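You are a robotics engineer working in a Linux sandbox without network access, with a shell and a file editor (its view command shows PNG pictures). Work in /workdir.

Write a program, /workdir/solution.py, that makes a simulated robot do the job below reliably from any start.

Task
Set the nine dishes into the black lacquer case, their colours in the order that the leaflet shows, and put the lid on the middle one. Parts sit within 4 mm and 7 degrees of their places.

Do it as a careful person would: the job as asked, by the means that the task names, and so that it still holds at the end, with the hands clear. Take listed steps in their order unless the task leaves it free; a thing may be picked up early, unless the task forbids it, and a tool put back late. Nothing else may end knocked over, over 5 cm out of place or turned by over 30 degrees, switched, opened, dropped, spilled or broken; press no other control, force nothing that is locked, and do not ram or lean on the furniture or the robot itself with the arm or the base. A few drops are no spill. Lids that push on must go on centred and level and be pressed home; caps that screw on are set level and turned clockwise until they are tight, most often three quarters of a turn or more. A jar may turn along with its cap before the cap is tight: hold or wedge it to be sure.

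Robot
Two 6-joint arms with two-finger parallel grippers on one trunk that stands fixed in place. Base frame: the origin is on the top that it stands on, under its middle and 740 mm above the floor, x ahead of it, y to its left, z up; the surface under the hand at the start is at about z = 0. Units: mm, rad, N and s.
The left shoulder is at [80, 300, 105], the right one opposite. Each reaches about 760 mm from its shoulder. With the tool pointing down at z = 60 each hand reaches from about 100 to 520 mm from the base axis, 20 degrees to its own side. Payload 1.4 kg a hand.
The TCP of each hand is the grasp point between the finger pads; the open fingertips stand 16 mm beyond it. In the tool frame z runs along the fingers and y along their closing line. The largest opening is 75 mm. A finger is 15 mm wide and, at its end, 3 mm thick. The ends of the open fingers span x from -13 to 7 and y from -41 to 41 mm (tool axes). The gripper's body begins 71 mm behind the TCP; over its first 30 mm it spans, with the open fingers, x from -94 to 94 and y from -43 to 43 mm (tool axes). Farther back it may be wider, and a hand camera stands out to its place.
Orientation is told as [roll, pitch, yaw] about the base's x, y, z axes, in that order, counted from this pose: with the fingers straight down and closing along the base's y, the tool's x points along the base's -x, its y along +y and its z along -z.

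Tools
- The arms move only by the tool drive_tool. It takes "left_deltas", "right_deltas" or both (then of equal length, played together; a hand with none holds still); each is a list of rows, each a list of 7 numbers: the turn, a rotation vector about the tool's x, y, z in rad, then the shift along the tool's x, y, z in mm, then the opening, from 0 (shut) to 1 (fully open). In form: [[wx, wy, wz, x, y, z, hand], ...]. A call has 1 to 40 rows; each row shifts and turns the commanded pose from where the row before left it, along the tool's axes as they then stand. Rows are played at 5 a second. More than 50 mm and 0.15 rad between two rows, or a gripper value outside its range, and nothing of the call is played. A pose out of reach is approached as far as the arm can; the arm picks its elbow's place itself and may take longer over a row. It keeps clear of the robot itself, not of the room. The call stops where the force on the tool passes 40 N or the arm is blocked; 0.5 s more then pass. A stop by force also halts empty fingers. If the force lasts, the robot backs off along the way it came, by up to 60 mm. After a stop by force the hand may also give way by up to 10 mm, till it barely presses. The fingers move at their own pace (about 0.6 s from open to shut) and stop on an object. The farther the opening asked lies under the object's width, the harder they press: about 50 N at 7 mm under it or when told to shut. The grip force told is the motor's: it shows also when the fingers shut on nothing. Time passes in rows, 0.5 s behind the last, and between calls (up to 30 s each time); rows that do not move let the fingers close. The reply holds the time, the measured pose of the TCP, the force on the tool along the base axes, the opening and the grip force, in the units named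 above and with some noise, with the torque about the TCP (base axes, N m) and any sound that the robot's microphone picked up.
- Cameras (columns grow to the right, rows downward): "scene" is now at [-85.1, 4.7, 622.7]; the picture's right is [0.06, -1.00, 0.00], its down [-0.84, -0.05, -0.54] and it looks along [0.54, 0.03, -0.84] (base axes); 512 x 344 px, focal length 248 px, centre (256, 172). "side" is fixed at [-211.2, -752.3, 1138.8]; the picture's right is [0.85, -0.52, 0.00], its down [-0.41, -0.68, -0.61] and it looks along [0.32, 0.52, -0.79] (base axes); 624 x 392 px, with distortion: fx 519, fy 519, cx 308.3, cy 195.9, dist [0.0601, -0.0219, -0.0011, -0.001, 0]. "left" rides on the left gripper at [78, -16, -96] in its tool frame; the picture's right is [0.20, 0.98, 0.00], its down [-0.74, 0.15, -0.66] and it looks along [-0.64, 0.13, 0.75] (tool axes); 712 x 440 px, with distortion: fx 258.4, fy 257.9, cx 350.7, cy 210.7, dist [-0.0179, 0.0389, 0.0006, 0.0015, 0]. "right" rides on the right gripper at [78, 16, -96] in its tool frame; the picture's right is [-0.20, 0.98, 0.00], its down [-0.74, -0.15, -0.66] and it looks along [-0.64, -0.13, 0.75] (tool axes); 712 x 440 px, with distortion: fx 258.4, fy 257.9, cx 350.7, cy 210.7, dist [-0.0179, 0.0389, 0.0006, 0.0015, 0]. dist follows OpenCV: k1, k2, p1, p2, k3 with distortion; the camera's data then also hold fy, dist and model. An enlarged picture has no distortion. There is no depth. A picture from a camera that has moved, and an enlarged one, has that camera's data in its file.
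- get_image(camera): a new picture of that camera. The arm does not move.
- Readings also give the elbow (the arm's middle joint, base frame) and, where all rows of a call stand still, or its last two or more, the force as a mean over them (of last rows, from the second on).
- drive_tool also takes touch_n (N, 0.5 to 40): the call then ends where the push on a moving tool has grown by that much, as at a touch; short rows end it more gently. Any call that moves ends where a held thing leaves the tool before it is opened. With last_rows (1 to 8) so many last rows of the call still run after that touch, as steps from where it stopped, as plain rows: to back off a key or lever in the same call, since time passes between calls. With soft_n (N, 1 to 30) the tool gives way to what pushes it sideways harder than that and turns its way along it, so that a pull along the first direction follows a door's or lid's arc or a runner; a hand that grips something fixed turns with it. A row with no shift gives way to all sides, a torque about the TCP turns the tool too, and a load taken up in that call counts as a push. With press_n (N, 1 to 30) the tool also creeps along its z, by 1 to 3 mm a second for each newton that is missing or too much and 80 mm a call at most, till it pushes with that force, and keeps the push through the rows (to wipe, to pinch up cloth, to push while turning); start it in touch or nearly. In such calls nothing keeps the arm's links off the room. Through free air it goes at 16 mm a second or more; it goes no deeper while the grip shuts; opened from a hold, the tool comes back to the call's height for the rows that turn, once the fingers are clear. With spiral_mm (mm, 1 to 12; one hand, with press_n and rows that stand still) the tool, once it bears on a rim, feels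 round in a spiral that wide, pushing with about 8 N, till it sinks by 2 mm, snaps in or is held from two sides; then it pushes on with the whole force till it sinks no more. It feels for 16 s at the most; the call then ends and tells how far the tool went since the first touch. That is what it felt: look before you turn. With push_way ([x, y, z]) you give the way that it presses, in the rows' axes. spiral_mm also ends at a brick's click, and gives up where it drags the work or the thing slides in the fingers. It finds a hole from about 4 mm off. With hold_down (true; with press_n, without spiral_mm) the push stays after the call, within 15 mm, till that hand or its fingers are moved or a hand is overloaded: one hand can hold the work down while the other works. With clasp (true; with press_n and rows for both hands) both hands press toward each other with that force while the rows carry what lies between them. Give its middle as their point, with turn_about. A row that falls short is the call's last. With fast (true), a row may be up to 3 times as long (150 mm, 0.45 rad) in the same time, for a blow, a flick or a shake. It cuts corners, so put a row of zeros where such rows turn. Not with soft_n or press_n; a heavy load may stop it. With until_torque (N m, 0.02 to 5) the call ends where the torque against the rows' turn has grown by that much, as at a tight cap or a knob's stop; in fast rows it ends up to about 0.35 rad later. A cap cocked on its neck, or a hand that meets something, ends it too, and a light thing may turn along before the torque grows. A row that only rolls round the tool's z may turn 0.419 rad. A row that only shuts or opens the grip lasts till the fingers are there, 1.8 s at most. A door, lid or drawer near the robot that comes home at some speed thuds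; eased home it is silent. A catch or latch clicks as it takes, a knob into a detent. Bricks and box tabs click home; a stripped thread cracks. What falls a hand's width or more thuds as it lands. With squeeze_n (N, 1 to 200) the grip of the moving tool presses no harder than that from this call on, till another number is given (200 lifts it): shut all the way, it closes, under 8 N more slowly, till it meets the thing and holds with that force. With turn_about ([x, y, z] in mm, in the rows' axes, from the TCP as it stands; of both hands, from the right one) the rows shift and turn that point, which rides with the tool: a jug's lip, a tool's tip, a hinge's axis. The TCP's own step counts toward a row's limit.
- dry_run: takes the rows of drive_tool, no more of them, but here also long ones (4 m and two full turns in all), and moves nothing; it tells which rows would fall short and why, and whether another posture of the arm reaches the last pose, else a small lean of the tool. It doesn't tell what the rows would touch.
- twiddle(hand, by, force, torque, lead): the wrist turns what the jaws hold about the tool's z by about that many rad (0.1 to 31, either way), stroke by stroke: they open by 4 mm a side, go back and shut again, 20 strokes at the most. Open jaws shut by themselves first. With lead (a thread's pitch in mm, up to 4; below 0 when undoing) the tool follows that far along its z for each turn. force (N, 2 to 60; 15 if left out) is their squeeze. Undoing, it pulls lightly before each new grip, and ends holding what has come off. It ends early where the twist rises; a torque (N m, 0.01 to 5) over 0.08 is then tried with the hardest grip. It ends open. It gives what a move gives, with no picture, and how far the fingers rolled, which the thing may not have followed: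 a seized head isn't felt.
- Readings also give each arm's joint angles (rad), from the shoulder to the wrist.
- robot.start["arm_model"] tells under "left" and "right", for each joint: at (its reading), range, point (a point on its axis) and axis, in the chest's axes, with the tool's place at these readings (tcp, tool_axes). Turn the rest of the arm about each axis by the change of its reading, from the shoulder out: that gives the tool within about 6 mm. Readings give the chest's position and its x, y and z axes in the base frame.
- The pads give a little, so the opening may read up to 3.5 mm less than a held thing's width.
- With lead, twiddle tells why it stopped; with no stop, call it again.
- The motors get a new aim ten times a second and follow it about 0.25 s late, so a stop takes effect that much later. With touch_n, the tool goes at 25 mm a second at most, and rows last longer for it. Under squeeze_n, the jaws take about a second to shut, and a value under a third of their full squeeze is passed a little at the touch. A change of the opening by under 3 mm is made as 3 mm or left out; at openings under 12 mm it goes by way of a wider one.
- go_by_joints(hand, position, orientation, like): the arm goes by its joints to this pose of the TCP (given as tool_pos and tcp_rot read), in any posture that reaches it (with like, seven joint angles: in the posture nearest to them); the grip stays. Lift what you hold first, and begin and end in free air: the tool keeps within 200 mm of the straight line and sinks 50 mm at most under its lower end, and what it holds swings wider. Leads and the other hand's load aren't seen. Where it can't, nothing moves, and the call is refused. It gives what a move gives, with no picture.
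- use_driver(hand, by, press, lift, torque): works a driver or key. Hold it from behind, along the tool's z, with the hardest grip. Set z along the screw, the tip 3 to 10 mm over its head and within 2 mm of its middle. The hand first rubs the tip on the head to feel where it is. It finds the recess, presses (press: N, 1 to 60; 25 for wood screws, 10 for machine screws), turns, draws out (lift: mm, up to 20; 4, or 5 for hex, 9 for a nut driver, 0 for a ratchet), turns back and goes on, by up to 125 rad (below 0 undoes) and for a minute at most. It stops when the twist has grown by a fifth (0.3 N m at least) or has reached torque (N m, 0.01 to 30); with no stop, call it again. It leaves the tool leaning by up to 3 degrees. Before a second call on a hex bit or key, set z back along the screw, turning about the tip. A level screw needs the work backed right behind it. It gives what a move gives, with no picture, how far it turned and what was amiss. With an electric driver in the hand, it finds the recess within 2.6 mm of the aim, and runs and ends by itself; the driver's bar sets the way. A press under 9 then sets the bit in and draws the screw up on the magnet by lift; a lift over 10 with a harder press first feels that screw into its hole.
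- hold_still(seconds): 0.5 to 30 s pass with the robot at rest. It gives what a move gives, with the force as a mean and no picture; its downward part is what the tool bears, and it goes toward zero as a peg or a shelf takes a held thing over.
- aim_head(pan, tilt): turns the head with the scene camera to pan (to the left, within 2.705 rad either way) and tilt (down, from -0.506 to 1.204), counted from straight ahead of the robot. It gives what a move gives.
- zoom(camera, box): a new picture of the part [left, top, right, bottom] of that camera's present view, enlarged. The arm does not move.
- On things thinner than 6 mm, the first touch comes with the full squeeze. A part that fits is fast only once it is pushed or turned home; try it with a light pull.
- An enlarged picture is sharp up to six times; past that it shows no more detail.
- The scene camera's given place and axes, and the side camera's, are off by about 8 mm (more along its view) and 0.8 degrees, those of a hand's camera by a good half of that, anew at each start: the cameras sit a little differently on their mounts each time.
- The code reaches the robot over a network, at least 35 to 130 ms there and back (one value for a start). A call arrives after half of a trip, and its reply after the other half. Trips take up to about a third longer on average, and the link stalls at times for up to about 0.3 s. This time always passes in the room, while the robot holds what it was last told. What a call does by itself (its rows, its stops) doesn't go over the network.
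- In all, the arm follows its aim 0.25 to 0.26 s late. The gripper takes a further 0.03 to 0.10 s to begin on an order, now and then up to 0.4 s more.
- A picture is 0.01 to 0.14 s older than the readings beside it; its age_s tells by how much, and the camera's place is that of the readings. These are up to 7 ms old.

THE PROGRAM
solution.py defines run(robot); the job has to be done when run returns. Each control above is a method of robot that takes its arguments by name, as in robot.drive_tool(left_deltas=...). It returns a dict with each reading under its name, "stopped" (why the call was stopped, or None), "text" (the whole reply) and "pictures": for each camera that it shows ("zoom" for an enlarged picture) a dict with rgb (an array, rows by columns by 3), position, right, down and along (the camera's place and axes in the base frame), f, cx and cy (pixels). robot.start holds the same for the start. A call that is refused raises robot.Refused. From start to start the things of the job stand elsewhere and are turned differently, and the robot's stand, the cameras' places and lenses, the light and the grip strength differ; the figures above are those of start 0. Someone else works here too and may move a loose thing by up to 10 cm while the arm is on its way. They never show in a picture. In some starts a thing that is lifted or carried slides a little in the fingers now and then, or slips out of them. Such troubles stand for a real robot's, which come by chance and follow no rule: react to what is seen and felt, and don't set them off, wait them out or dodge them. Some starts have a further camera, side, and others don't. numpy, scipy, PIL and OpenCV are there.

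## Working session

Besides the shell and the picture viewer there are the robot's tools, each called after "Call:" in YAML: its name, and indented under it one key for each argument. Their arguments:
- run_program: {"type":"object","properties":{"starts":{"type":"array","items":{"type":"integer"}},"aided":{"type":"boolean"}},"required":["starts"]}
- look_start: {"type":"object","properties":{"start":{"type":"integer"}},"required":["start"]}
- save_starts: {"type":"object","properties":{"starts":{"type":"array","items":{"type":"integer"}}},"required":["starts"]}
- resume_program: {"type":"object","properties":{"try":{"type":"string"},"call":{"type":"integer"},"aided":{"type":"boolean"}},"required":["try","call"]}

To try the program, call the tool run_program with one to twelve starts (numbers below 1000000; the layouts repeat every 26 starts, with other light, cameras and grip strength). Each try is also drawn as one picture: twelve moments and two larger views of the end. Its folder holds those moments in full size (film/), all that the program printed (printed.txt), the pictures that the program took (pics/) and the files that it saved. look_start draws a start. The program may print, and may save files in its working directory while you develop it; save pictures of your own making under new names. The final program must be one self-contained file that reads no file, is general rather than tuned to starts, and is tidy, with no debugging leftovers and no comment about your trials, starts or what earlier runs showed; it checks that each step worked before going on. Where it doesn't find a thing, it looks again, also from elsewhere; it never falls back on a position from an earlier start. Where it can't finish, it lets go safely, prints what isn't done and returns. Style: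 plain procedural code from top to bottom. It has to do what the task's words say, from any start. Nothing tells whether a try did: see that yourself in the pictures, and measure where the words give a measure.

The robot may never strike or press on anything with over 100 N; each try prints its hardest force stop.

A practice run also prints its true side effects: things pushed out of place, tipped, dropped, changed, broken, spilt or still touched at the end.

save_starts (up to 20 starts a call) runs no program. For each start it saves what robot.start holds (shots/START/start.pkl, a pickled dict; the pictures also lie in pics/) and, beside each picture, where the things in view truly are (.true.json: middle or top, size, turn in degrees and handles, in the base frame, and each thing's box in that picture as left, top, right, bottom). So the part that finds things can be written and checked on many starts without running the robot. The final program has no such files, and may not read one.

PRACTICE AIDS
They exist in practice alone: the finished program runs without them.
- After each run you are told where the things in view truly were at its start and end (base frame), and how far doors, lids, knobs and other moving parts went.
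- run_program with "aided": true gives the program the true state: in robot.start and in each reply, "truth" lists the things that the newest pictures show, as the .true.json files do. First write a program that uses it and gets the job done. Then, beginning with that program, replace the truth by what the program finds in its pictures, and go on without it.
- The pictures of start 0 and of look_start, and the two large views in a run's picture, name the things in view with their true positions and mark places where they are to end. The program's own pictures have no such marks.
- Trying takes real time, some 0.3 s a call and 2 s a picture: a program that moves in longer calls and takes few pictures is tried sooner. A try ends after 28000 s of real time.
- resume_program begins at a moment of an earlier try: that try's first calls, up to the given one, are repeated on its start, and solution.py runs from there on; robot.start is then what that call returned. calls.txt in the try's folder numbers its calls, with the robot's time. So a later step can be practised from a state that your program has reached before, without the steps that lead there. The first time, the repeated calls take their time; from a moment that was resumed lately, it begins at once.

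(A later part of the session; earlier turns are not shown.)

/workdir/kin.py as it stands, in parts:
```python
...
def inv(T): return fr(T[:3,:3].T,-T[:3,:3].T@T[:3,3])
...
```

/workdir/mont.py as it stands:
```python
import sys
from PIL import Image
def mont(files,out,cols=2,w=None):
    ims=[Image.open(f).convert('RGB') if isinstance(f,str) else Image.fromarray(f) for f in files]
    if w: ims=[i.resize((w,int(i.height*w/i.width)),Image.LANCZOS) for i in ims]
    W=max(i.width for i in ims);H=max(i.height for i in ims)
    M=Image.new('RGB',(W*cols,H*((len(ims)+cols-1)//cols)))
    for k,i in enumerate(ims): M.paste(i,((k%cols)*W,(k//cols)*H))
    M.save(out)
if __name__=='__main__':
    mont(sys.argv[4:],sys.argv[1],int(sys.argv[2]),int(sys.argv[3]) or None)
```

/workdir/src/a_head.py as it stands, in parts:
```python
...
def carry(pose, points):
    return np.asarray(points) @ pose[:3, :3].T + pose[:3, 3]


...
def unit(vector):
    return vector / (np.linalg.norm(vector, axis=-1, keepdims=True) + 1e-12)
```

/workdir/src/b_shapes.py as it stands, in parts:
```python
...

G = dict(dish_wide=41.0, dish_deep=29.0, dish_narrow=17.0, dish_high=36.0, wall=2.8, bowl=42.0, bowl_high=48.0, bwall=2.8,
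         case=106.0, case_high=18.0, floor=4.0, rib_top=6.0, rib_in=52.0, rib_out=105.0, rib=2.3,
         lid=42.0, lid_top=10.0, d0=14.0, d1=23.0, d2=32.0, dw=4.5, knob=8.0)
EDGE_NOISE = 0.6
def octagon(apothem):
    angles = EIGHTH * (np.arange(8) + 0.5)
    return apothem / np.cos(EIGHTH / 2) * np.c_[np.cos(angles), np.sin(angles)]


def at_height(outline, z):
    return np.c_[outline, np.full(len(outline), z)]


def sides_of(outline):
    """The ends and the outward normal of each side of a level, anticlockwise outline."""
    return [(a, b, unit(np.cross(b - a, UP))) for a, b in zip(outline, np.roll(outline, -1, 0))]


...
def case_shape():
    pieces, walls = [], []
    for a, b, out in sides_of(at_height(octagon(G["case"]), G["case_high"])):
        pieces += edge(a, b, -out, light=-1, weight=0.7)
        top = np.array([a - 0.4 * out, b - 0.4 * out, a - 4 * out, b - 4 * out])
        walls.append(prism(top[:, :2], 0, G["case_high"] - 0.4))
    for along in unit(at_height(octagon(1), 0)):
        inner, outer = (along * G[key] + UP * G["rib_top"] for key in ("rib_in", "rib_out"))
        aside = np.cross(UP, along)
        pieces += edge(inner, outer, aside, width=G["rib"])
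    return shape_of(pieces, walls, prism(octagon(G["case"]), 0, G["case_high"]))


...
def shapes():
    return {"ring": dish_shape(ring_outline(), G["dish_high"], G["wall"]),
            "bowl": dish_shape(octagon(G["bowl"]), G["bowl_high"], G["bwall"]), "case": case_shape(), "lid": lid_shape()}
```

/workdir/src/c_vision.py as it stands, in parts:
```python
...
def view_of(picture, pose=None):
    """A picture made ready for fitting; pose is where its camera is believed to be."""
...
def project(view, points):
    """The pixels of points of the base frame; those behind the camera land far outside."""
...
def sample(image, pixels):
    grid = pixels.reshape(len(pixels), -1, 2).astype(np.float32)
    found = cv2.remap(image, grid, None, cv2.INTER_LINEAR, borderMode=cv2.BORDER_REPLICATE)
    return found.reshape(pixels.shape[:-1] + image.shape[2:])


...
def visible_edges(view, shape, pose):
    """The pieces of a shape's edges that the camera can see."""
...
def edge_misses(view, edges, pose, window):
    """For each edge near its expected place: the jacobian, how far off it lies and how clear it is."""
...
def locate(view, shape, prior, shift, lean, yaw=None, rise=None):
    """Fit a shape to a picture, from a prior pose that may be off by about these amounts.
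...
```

View /workdir/start0/pics/000_scene.png

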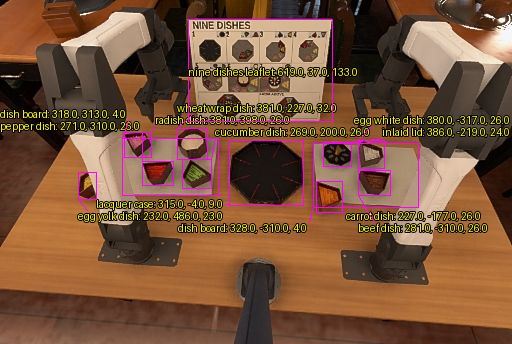

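View /workdir/m1.png

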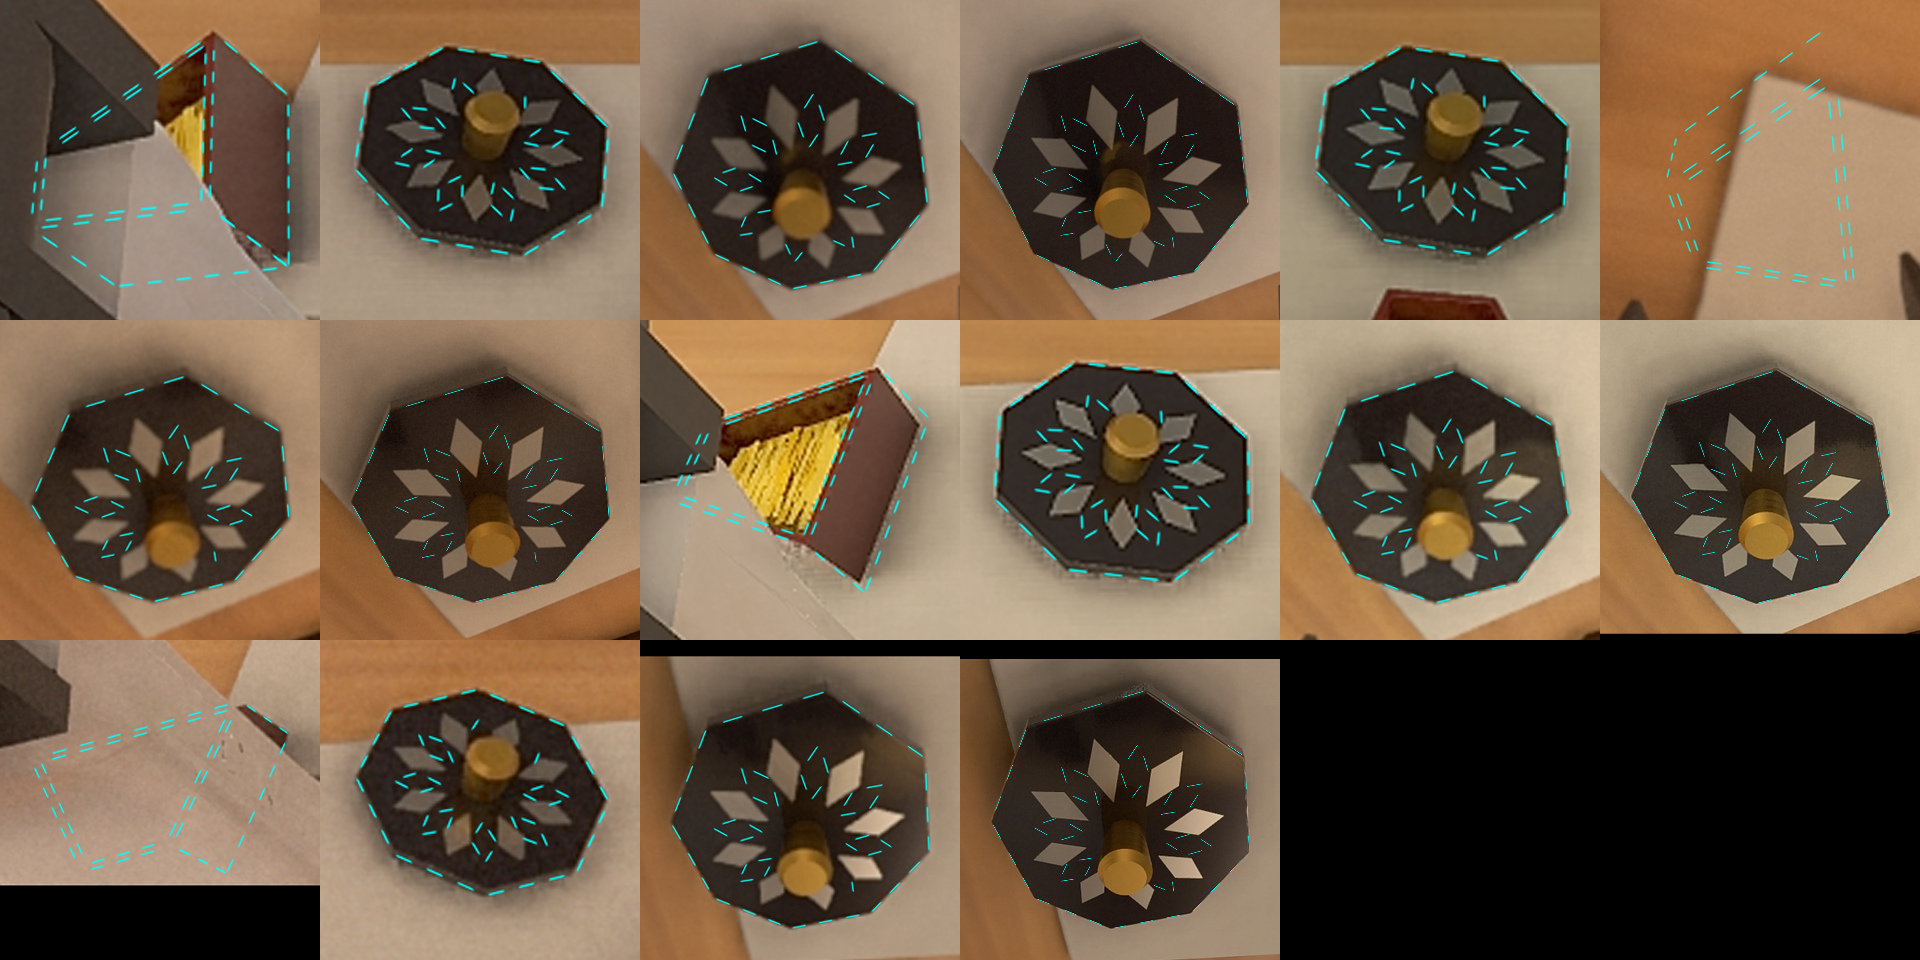

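```bash
cd /workdir && rm -f V2.pkl && python3 - <<'E'
s=open('src/b_shapes.py').read()
s=s.replace('''    for along in unit(at_height(octagon(1), 0)):
        aside = np.cross(UP, along) * G["dw"]''','''    for _, _, along in sides_of(at_height(octagon(1), 0)):
        aside = np.cross(UP, along) * G["dw"]''')
s=s.replace('d0=14.0, d1=23.0, d2=32.0, dw=4.5','d0=19.0, d1=28.0, d2=37.0, dw=5.0')
open('src/b_shapes.py','w').write(s)
E
cat > bundle.py <<'E'
from dev import *
V=[v for v in pickle.load(open('V.pkl','rb'))]
PRI=dict(dish_wide=(41,.25),dish_deep=(29,.25),dish_high=(36,.3),bowl=(42,.1),bowl_high=(48,.3),case_high=(18,.3),case=(106,.05),lid=(42,.1),lid_top=(10,.01))
KEYS={'ring':['dish_wide','dish_deep','dish_narrow','dish_high','wall'],'bowl':['bowl','bowl_high','bwall'],'case':['case','case_high','rib_top','rib'],'lid':['lid','d0','d1','d2','dw']}
def misses2(view,edges,pose,window):
    return edge_misses(view,edges,pose,window)
for kind in sys.argv[1:]:
  for cams in (('left','right'),('scene',)):
    vs=[v for v in V if v['k']==kind and v['q']>.6 and v['l']['cam'] in cams]
    for v in vs: v['view']=view_of(v['l']['pic'])
    keys=KEYS[kind]
    for it in range(5):
        sh=shapes()[kind];n=len(sh['edges']['a']);sh['edges']['i']=np.arange(n)
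        D=[]
        for k in keys:
            G[k]+=1e-3;s2=shapes()[kind]['edges'];G[k]-=1e-3
            D.append((((s2['a']+s2['b'])-(sh['edges']['a']+sh['edges']['b']))/2e-3,(s2['width']-sh['edges']['width'])/1e-3))
        N=np.zeros((len(keys),)*2);b=np.zeros(len(keys));res=[]
        for v in vs:
            p,q,c=locate(v['view'],sh,v['pose'],1.5,.02);v['pose']=p;v['q2']=q
            e=visible_edges(v['view'],sh,p);J,m,w,fit=edge_misses(v['view'],e,p,2.0);i=np.tile(e['i'].astype(int),2)
            side=np.repeat([-1,1],len(e['a']));ac=np.tile(e['across'],(2,1))
            Jg=np.stack([(J[:,:3]*(d[i]+side[:,None]*ac*dw[i][:,None]/2)).sum(1) for d,dw in D],1)
            w=w/(1+(m/.7)**2)/.6**2*.2
            A=(J.T*w)@J+np.diag([1e-4]*3+[1]*3);B=(J.T*w)@Jg;Ai=np.linalg.inv(A)
            N+=(Jg.T*w)@Jg-B.T@Ai@B;b+=Jg.T@(w*m)-B.T@Ai@(J.T@(w*m));res+=list(m[w>.05])
        for j,k in enumerate(keys):
            mu,sd=PRI.get(k,(G[k],3));N[j,j]+=sd**-2;b[j]+=(mu-G[k])/sd**2
        d=np.linalg.solve(N,b)
        for k,x in zip(keys,d): G[k]+=x
    print(kind,cams,len(vs),{k:(round(G[k],2),round(s,2)) for k,s in zip(keys,np.sqrt(np.diag(np.linalg.inv(N))))},'res',np.median(np.abs(res)).round(2),'q',np.median([v['q2'] for v in vs]).round(2))
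E
python3 t1.py | tail -8; python3 bundle.py ring bowl case lid 2>&1 | sed 's/np.float64//g'
```

```text
9 007_start6/ scene zr inlaid lid 0.95 [-1.6  8.9 -7.1] [-0.9  0.2  0.1] 0.04
10 007_start6/ right inlaid lid inlaid lid 0.95 [-10.3  10.1  -3.3] [ 1.3 -0.4  2.7] 0.04
11 007_start6/ right inlaid lid z inlaid lid 0.82 [-10.2  10.   -2.4] [ 1.3 -0.3  3. ] 0.03
12 007_start8/ scene zl egg yolk dish 0.06 [-0.6 -1.7  0.7] [-0.8  1.   0.1] 0.04
13 007_start8/ scene zr inlaid lid 0.95 [ 6.1 10.8 -7.2] [-0.6  0.1  0.5] 0.04
14 007_start8/ right inlaid lid inlaid lid 0.95 [ 1.  -4.1  0.6] [-3.  -0.3  2.3] 0.05
15 007_start8/ right inlaid lid z inlaid lid 0.83 [ 1.5 -4.4  1.4] [-2.8  0.3  2.7] 0.03
146 [0.8289779  0.89757894 0.9507129 ]
ring ('left', 'right') 39 {'dish_wide': ((41.08), (0.22)), 'dish_deep': ((28.89), (0.17)), 'dish_narrow': ((17.13), (0.15)), 'dish_high': ((36.01), (0.29)), 'wall': ((2.78), (0.05))} res 0.15 q 0.89
ring ('scene',) 30 {'dish_wide': ((40.99), (0.23)), 'dish_deep': ((29.02), (0.22)), 'dish_narrow': ((17.19), (0.23)), 'dish_high': ((35.95), (0.29)), 'wall': ((2.7), (0.11))} res 0.17 q 0.9
bowl ('left', 'right') 8 {'bowl': ((42.0), (0.1)), 'bowl_high': ((48.0), (0.3)), 'bwall': ((2.97), (0.07))} res 0.16 q 0.89
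bowl ('scene',) 4 {'bowl': ((42.0), (0.1)), 'bowl_high': ((47.98), (0.3)), 'bwall': ((0.67), (0.4))} res 0.31 q 0.94
case ('left', 'right') 44 {'case': ((106.0), (0.05)), 'case_high': ((18.0), (0.3)), 'rib_top': ((6.48), (0.32)), 'rib': ((2.57), (0.05))} res 0.23 q 0.89
case ('scene',) 6 {'case': ((106.0), (0.05)), 'case_high': ((18.0), (0.3)), 'rib_top': ((8.77), (0.36)), 'rib': ((2.63), (0.11))} res 0.09 q 0.98
lid ('left', 'right') 8 {'lid': ((42.0), (0.1)), 'd0': ((16.74), (2.51)), 'd1': ((24.14), (1.76)), 'd2': ((35.4), (2.7)), 'dw': ((5.7), (1.19))} res 0.18 q 0.95
lid ('scene',) 4 {'lid': ((42.0), (0.1)), 'd0': ((16.49), (2.51)), 'd1': ((23.89), (1.84)), 'd2': ((35.4), (2.71)), 'dw': ((6.02), (1.3))} res 0.12 q 0.95
```

```bash
cd /workdir && cat > t2.py <<'E'
from dev import *
V=pickle.load(open('V.pkl','rb'))
def rect(v,z,R,n=600):
    view=view_of(v['l']['pic']);g=np.linspace(-R,R,n);X,Y=np.meshgrid(g,-g)
    u=project(view,carry(v['pose'],np.stack([X,Y,X*0+z],-1)))
    im=np.uint8(255*(np.clip(sample(view['rgb'],u),0,255)/255)**.6).copy()
    for t in np.arange(-(R//10)*10,R,10):
        k=int((t+R)/2/R*(n-1)+.5);cv2.line(im,(k,n//2-4),(k,n//2+4),(0,255,255),1);cv2.line(im,(n//2-4,k),(n//2+4,k),(0,255,255),1)
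    return im
ims=[rect(v,10,50) for v in V if v['k']=='lid' and v['l']['tag'].endswith(' z')][:3]
ims+=[rect(v,6.5,120) for v in V if v['k']=='case' and v['l']['cam']=='scene'][:1]
ims+=[rect(v,6.5,120) for v in V if v['k']=='case' and v['l']['tag']=='case'][1:6:4]
mont(ims,'m1.png',3)
ims=[np.uint8(255*(v['l']['pic']['rgb']/255)**.6) for v in V if v['l']['tag']=='casez'];print(len(ims))
mont(ims[:6],'m2.png',2,900)
E
python3 t2.py
```

```text
8
```

View /workdir/m1.png

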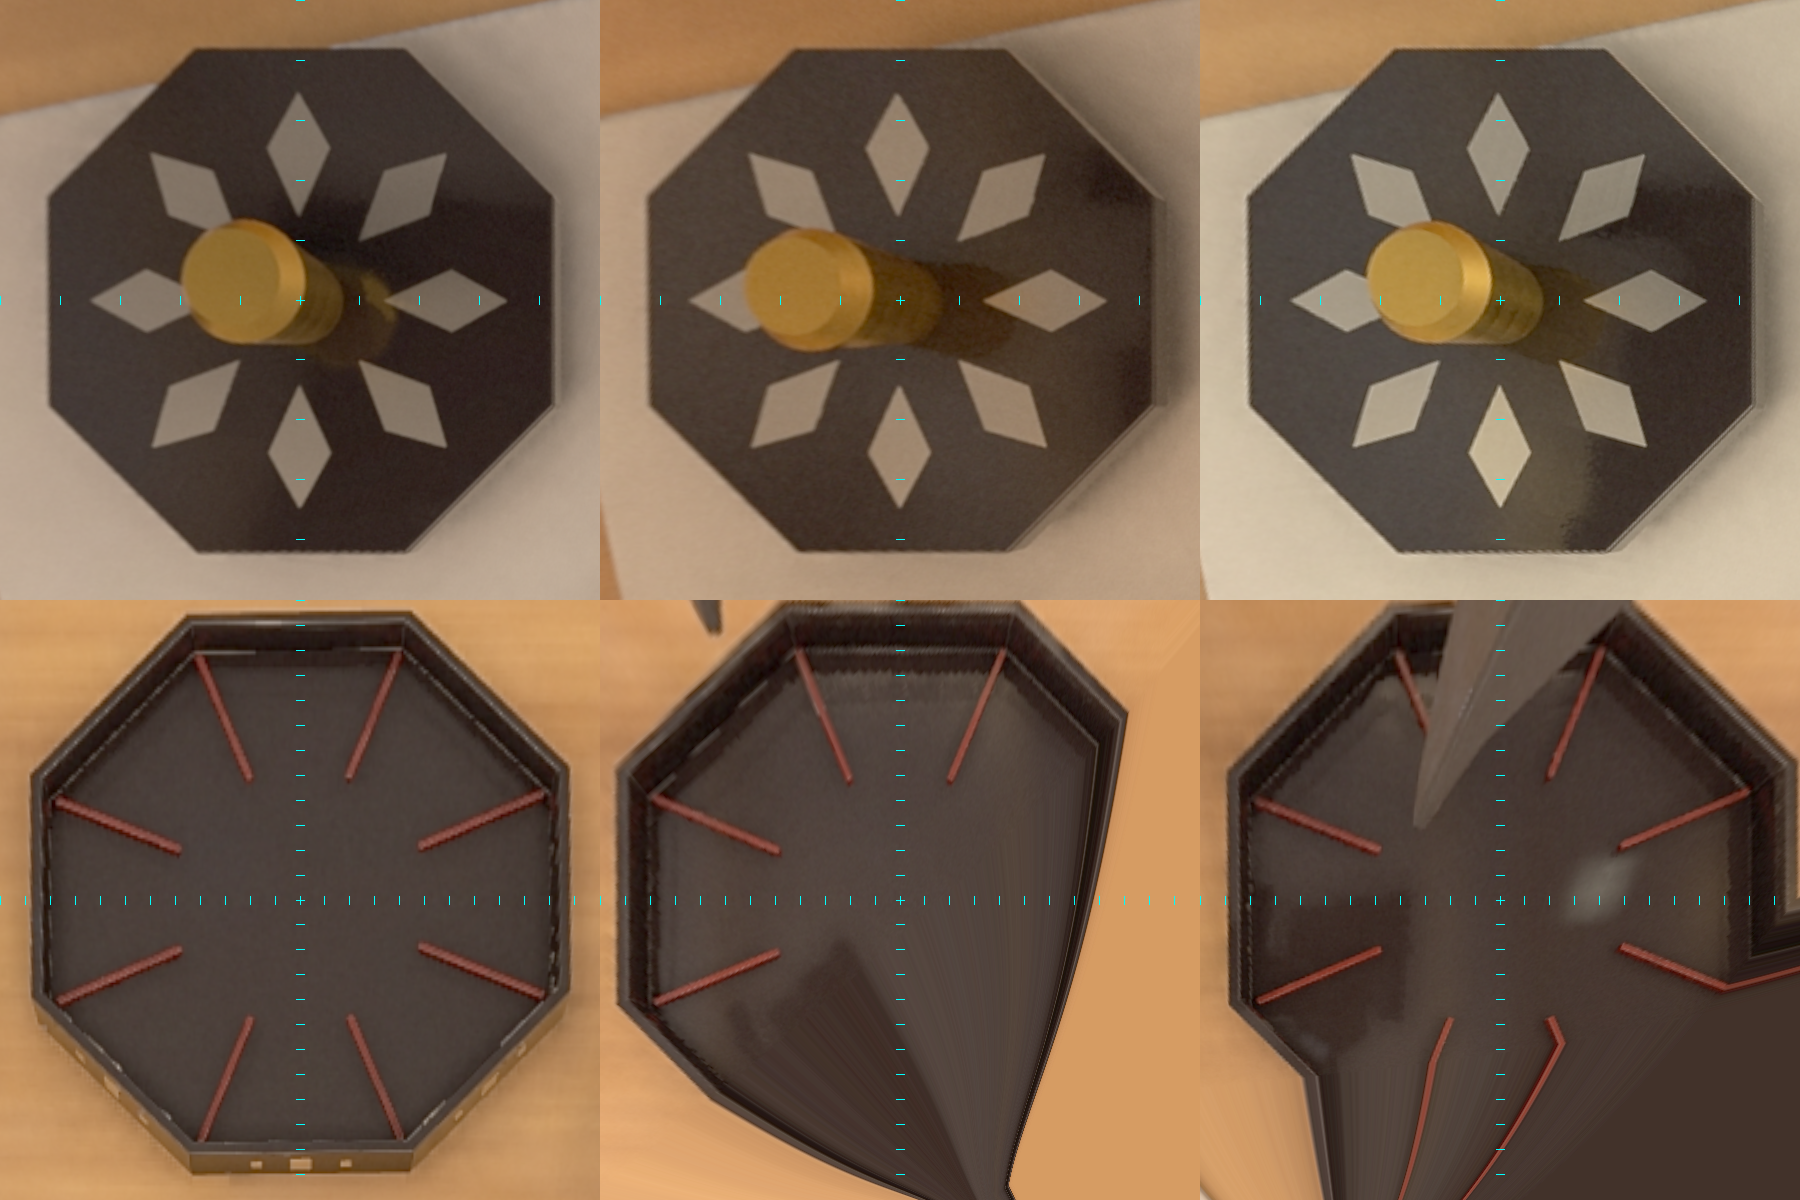

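View /workdir/m2.png

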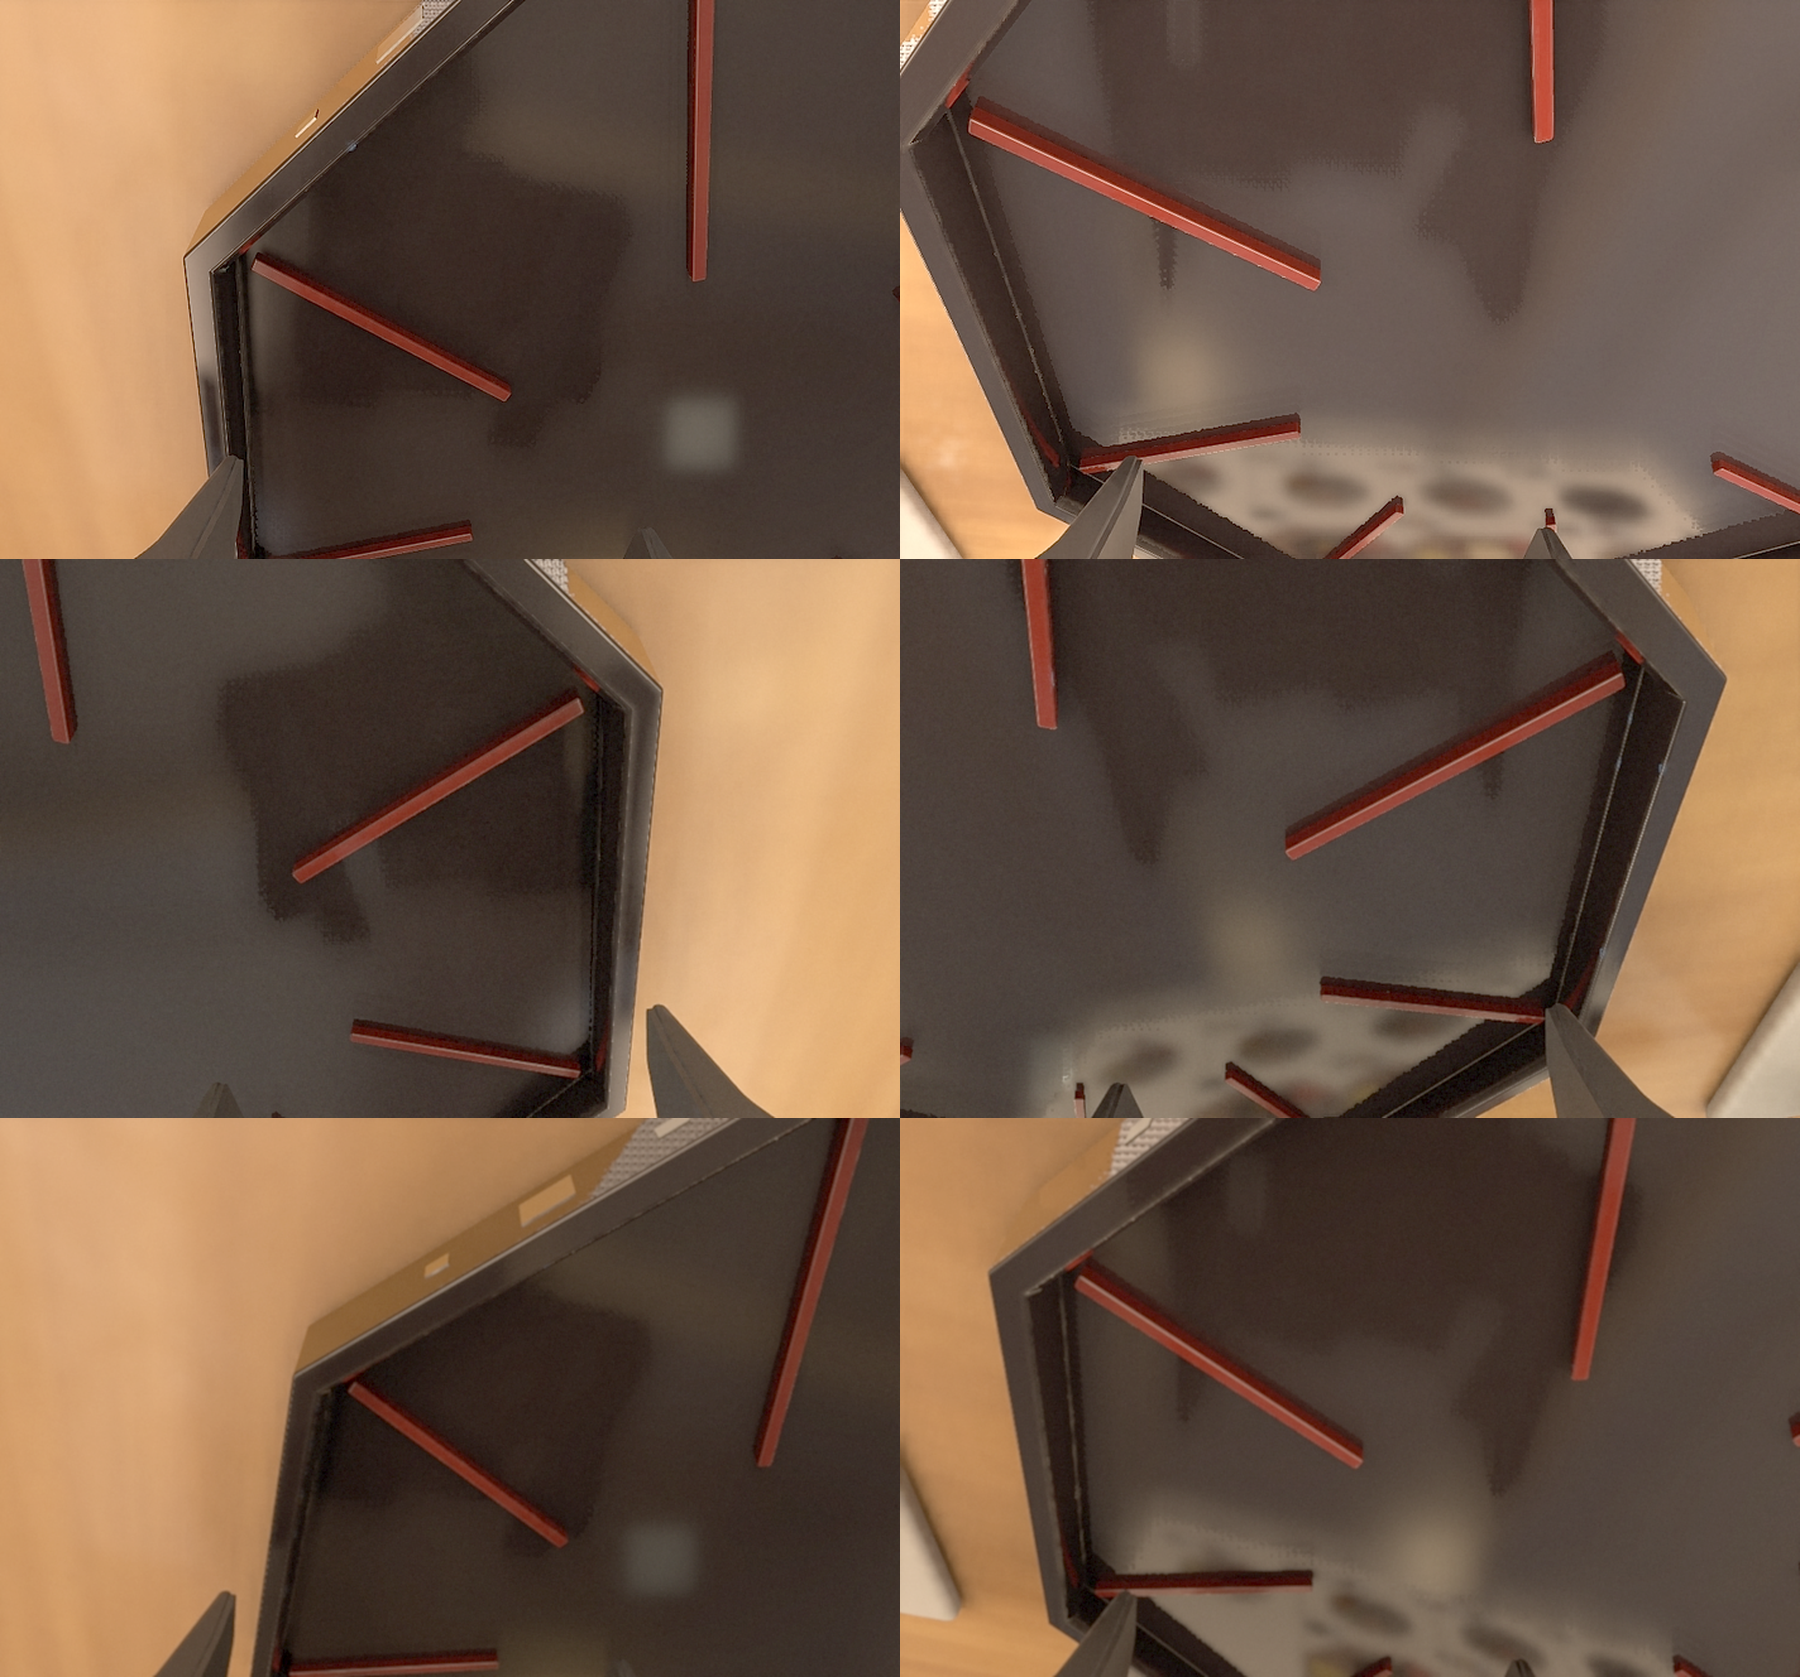

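```bash
cd /workdir && sed -i 's/d0=19.0, d1=28.0, d2=37.0, dw=5.0/d0=14.3, d1=25.3, d2=34.7, dw=5.2/; s/bwall=2.8/bwall=3.0/; s/rib_top=6.0/rib_top=6.5/; s/rib=2.3/rib=2.55/' src/b_shapes.py && python3 - <<'E'
import pickle,numpy as np,glob
from mont import mont
np.set_printoptions(suppress=True,linewidth=200)
for s in (0,16):
  S=pickle.load(open(f'shots/{s}/start.pkl','rb'))
  for h in ('left','right')[:2-(s>0)]:
    m=S['arm_model'][h]
    print(h,{k:np.array(v).round(4).tolist() for k,v in m.items()})
print(S.keys());print(S['pictures']['left'].keys(), S['chest position'])
L=pickle.load(open('runs/006_start0/log.pkl','rb'))
ims=[np.uint8(255*(l['pic']['rgb']/255)**.6) for l in L['log'] if l['tag']=='fing']
ims+=[np.uint8(255*(l['pic']['rgb']/255)**.6) for l in pickle.load(open('runs/007_start6/log.pkl','rb'))['log'] if l['tag'] in('carrot dish','wheat wrap dish')]
mont(ims,'m1.png',2,900)
print(glob.glob('runs/004*/pics/*.png')[:8],glob.glob('runs/003*/pics/*.png'))
E
```

```text
Traceback (most recent call last):
  File "<stdin>", line 8, in <module>
numpy._core._exceptions._UFuncOutputCastingError: Cannot cast ufunc 'multiply' output from dtype('float64') to dtype('bool') with casting rule 'same_kind'
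```

View /workdir/m1.png

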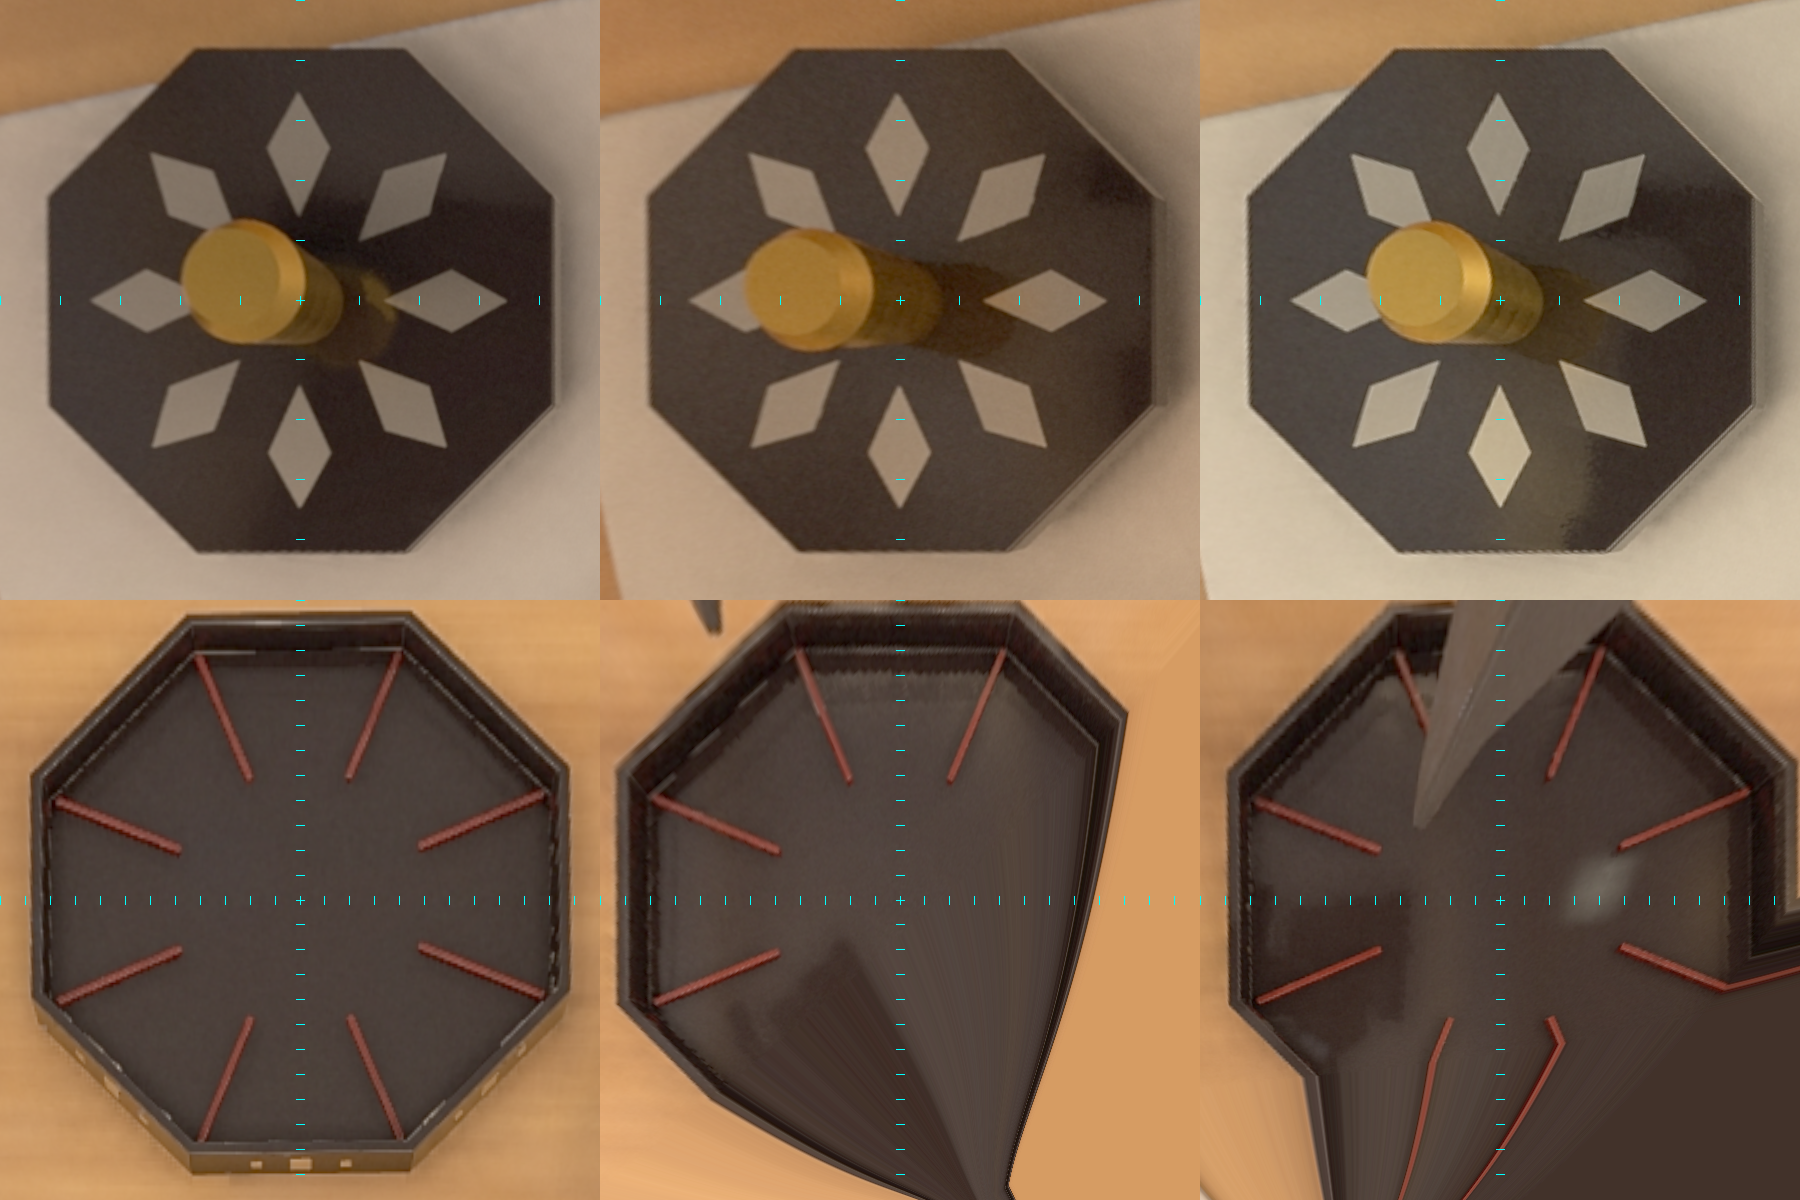

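```bash
cd /workdir && python3 - <<'E'
import pickle,numpy as np,glob
from mont import mont
np.set_printoptions(suppress=True,linewidth=200)
for s in (0,16):
  S=pickle.load(open(f'shots/{s}/start.pkl','rb'))
  for h in ('left','right')[:2-(s>0)]:
    m=S['arm_model'][h]
    print(h,{k:np.array(v,float).round(4).tolist() for k,v in m.items()})
print(S.keys());print(S['pictures']['left'].keys(), S['chest position'])
L=pickle.load(open('runs/006_start0/log.pkl','rb'))
ims=[np.uint8(255*(l['pic']['rgb']/255)**.6) for l in L['log'] if l['tag']=='fing']
ims+=[np.uint8(255*(l['pic']['rgb']/255)**.6) for l in pickle.load(open('runs/007_start6/log.pkl','rb'))['log'] if l['tag'] in('carrot dish','wheat wrap dish')]
mont(ims,'m3.png',2,800)
print(glob.glob('runs/004*/pics/*.png')[:8],glob.glob('runs/003*/pics/*.png'))
E
```

```text
left {'at': [0.0098, 0.4369, 0.0002, 1.3263, 1.3806, 1.5608, 0.0119], 'range': [[-2.5831, 3.0194], [-1.5359, 2.0595], [0.0, 0.0], [0.0349, 3.0543], [-1.5359, 1.5359], [0.0349, 3.1067], [-2.0595, 2.0595]], 'point': [[60.0, 300.0, -40.9], [80.0, 299.8, 0.0], [80.0, 299.8, 0.0], [191.7, 298.7, 239.2], [443.6, 296.2, 251.3], [483.0, 295.9, 177.2], [443.4, 295.9, 142.0]], 'axis': [[0.0, 0.0, -1.0], [0.0097, 1.0, 0.0], [0.0, 0.0, 0.0], [0.0097, 1.0, 0.0], [0.0097, 1.0, 0.0], [1.0, -0.0097, -0.0022], [0.0023, 0.0099, 0.9999]], 'slides': [0.0, 0.0, 0.0, 0.0, 0.0, 0.0, 0.0], 'tcp': [399.1, 294.5, 11.1], 'tool_axes': [[-1.0, -0.0022, 0.0024], [-0.0022, 0.9999, -0.0099], [-0.0023, -0.0099, -0.9999]]}
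right {'at': [0.0084, 0.4552, 0.0, 1.2819, 1.4259, 1.5614, 0.0168], 'range': [[-2.5831, 3.0194], [-1.5359, 2.0595], [0.0, 0.0], [0.0349, 3.0543], [-1.5359, 1.5359], [0.0349, 3.1067], [-2.0595, 2.0595]], 'point': [[60.0, -300.0, -40.9], [80.0, -299.8, 0.0], [80.0, -299.8, 0.0], [196.1, -298.8, 237.1], [447.6, -296.7, 255.8], [485.5, -296.4, 180.9], [445.3, -296.4, 146.5]], 'axis': [[0.0, 0.0, 1.0], [-0.0084, 1.0, 0.0], [0.0, 0.0, 0.0], [-0.0084, 1.0, 0.0], [-0.0084, 1.0, 0.0], [-0.9997, -0.0084, 0.0215], [-0.0216, 0.0093, -0.9997]], 'slides': [0.0, 0.0, 0.0, 0.0, 0.0, 0.0, 0.0], 'tcp': [398.5, -294.9, 16.5], 'tool_axes': [[-0.9997, 0.0084, 0.0216], [0.0086, 0.9999, 0.0091], [-0.0216, 0.0093, -0.9997]]}
left {'at': [-1.0465, 0.3894, 0.0002, 1.4048, 1.3341, 1.5684, -1.0409], 'range': [[-2.5831, 3.0194], [-1.5359, 2.0595], [0.0, 0.0], [0.0349, 3.0543], [-1.5359, 1.5359], [0.0349, 3.1067], [-2.0595, 2.0595]], 'point': [[60.0, 300.0, -40.9], [70.0, 317.3, 0.0], [70.0, 317.3, 0.0], [120.2, 404.0, 244.3], [246.5, 622.4, 248.5], [266.7, 657.4, 175.1], [247.3, 623.6, 139.3]], 'axis': [[0.0, 0.0, -1.0], [-0.8656, 0.5007, 0.0], [0.0, 0.0, 0.0], [-0.8656, 0.5007, 0.0], [-0.8656, 0.5007, 0.0], [0.5006, 0.8656, 0.0134], [-0.0088, -0.0104, 0.9999]], 'slides': [0.0, 0.0, 0.0, 0.0, 0.0, 0.0, 0.0], 'tcp': [204.4, 624.7, 7.9], 'tool_axes': [[-0.9999, -0.0054, -0.0089], [-0.0055, 0.9999, 0.0103], [0.0088, 0.0104, -0.9999]]}
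dict_keys(['stopped', 'text', 'clock', 'left_tool_pos', 'left_tcp_rot', 'left_contact_force', 'left_wrist_torque', 'left_opening', 'left_grasp_force', 'left_joint angles', 'left_elbow', 'right_tool_pos', 'right_tcp_rot', 'right_contact_force', 'right_wrist_torque', 'right_opening', 'right_grasp_force', 'right_joint angles', 'right_elbow', 'chest position', 'chest axes', 'head pan, tilt', 'pictures', 'arm_model'])
dict_keys(['position', 'right', 'down', 'along', 'f', 'cx', 'cy', 'fy', 'dist', 'model', 'age_s', 'rgb']) [-0.0, -0.0, 104.8]
['runs/004_start21/pics/000_scene.png', 'runs/004_start21/pics/000_left.png', 'runs/004_start21/pics/000_right.png', 'runs/004_start21/pics/001_zoom.png', 'runs/004_start21/pics/000_side.png', 'runs/004_start11/pics/000_scene.png', 'runs/004_start11/pics/000_left.png', 'runs/004_start11/pics/000_right.png'] ['runs/003_start0/pics/011_zoom.png', 'runs/003_start0/pics/004_zoom.png', 'runs/003_start0/pics/008_zoom.png', 'runs/003_start0/pics/000_scene.png', 'runs/003_start0/pics/005_zoom.png', 'runs/003_start0/pics/000_left.png', 'runs/003_start0/pics/012_zoom.png', 'runs/003_start0/pics/007_zoom.png', 'runs/003_start0/pics/009_zoom.png', 'runs/003_start0/pics/000_right.png', 'runs/003_start0/pics/001_zoom.png', 'runs/003_start0/pics/006_zoom.png', 'runs/003_start0/pics/010_zoom.png', 'runs/003_start0/pics/003_zoom.png', 'runs/003_start0/pics/002_zoom.png', 'runs/003_start0/pics/000_side.png']
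```

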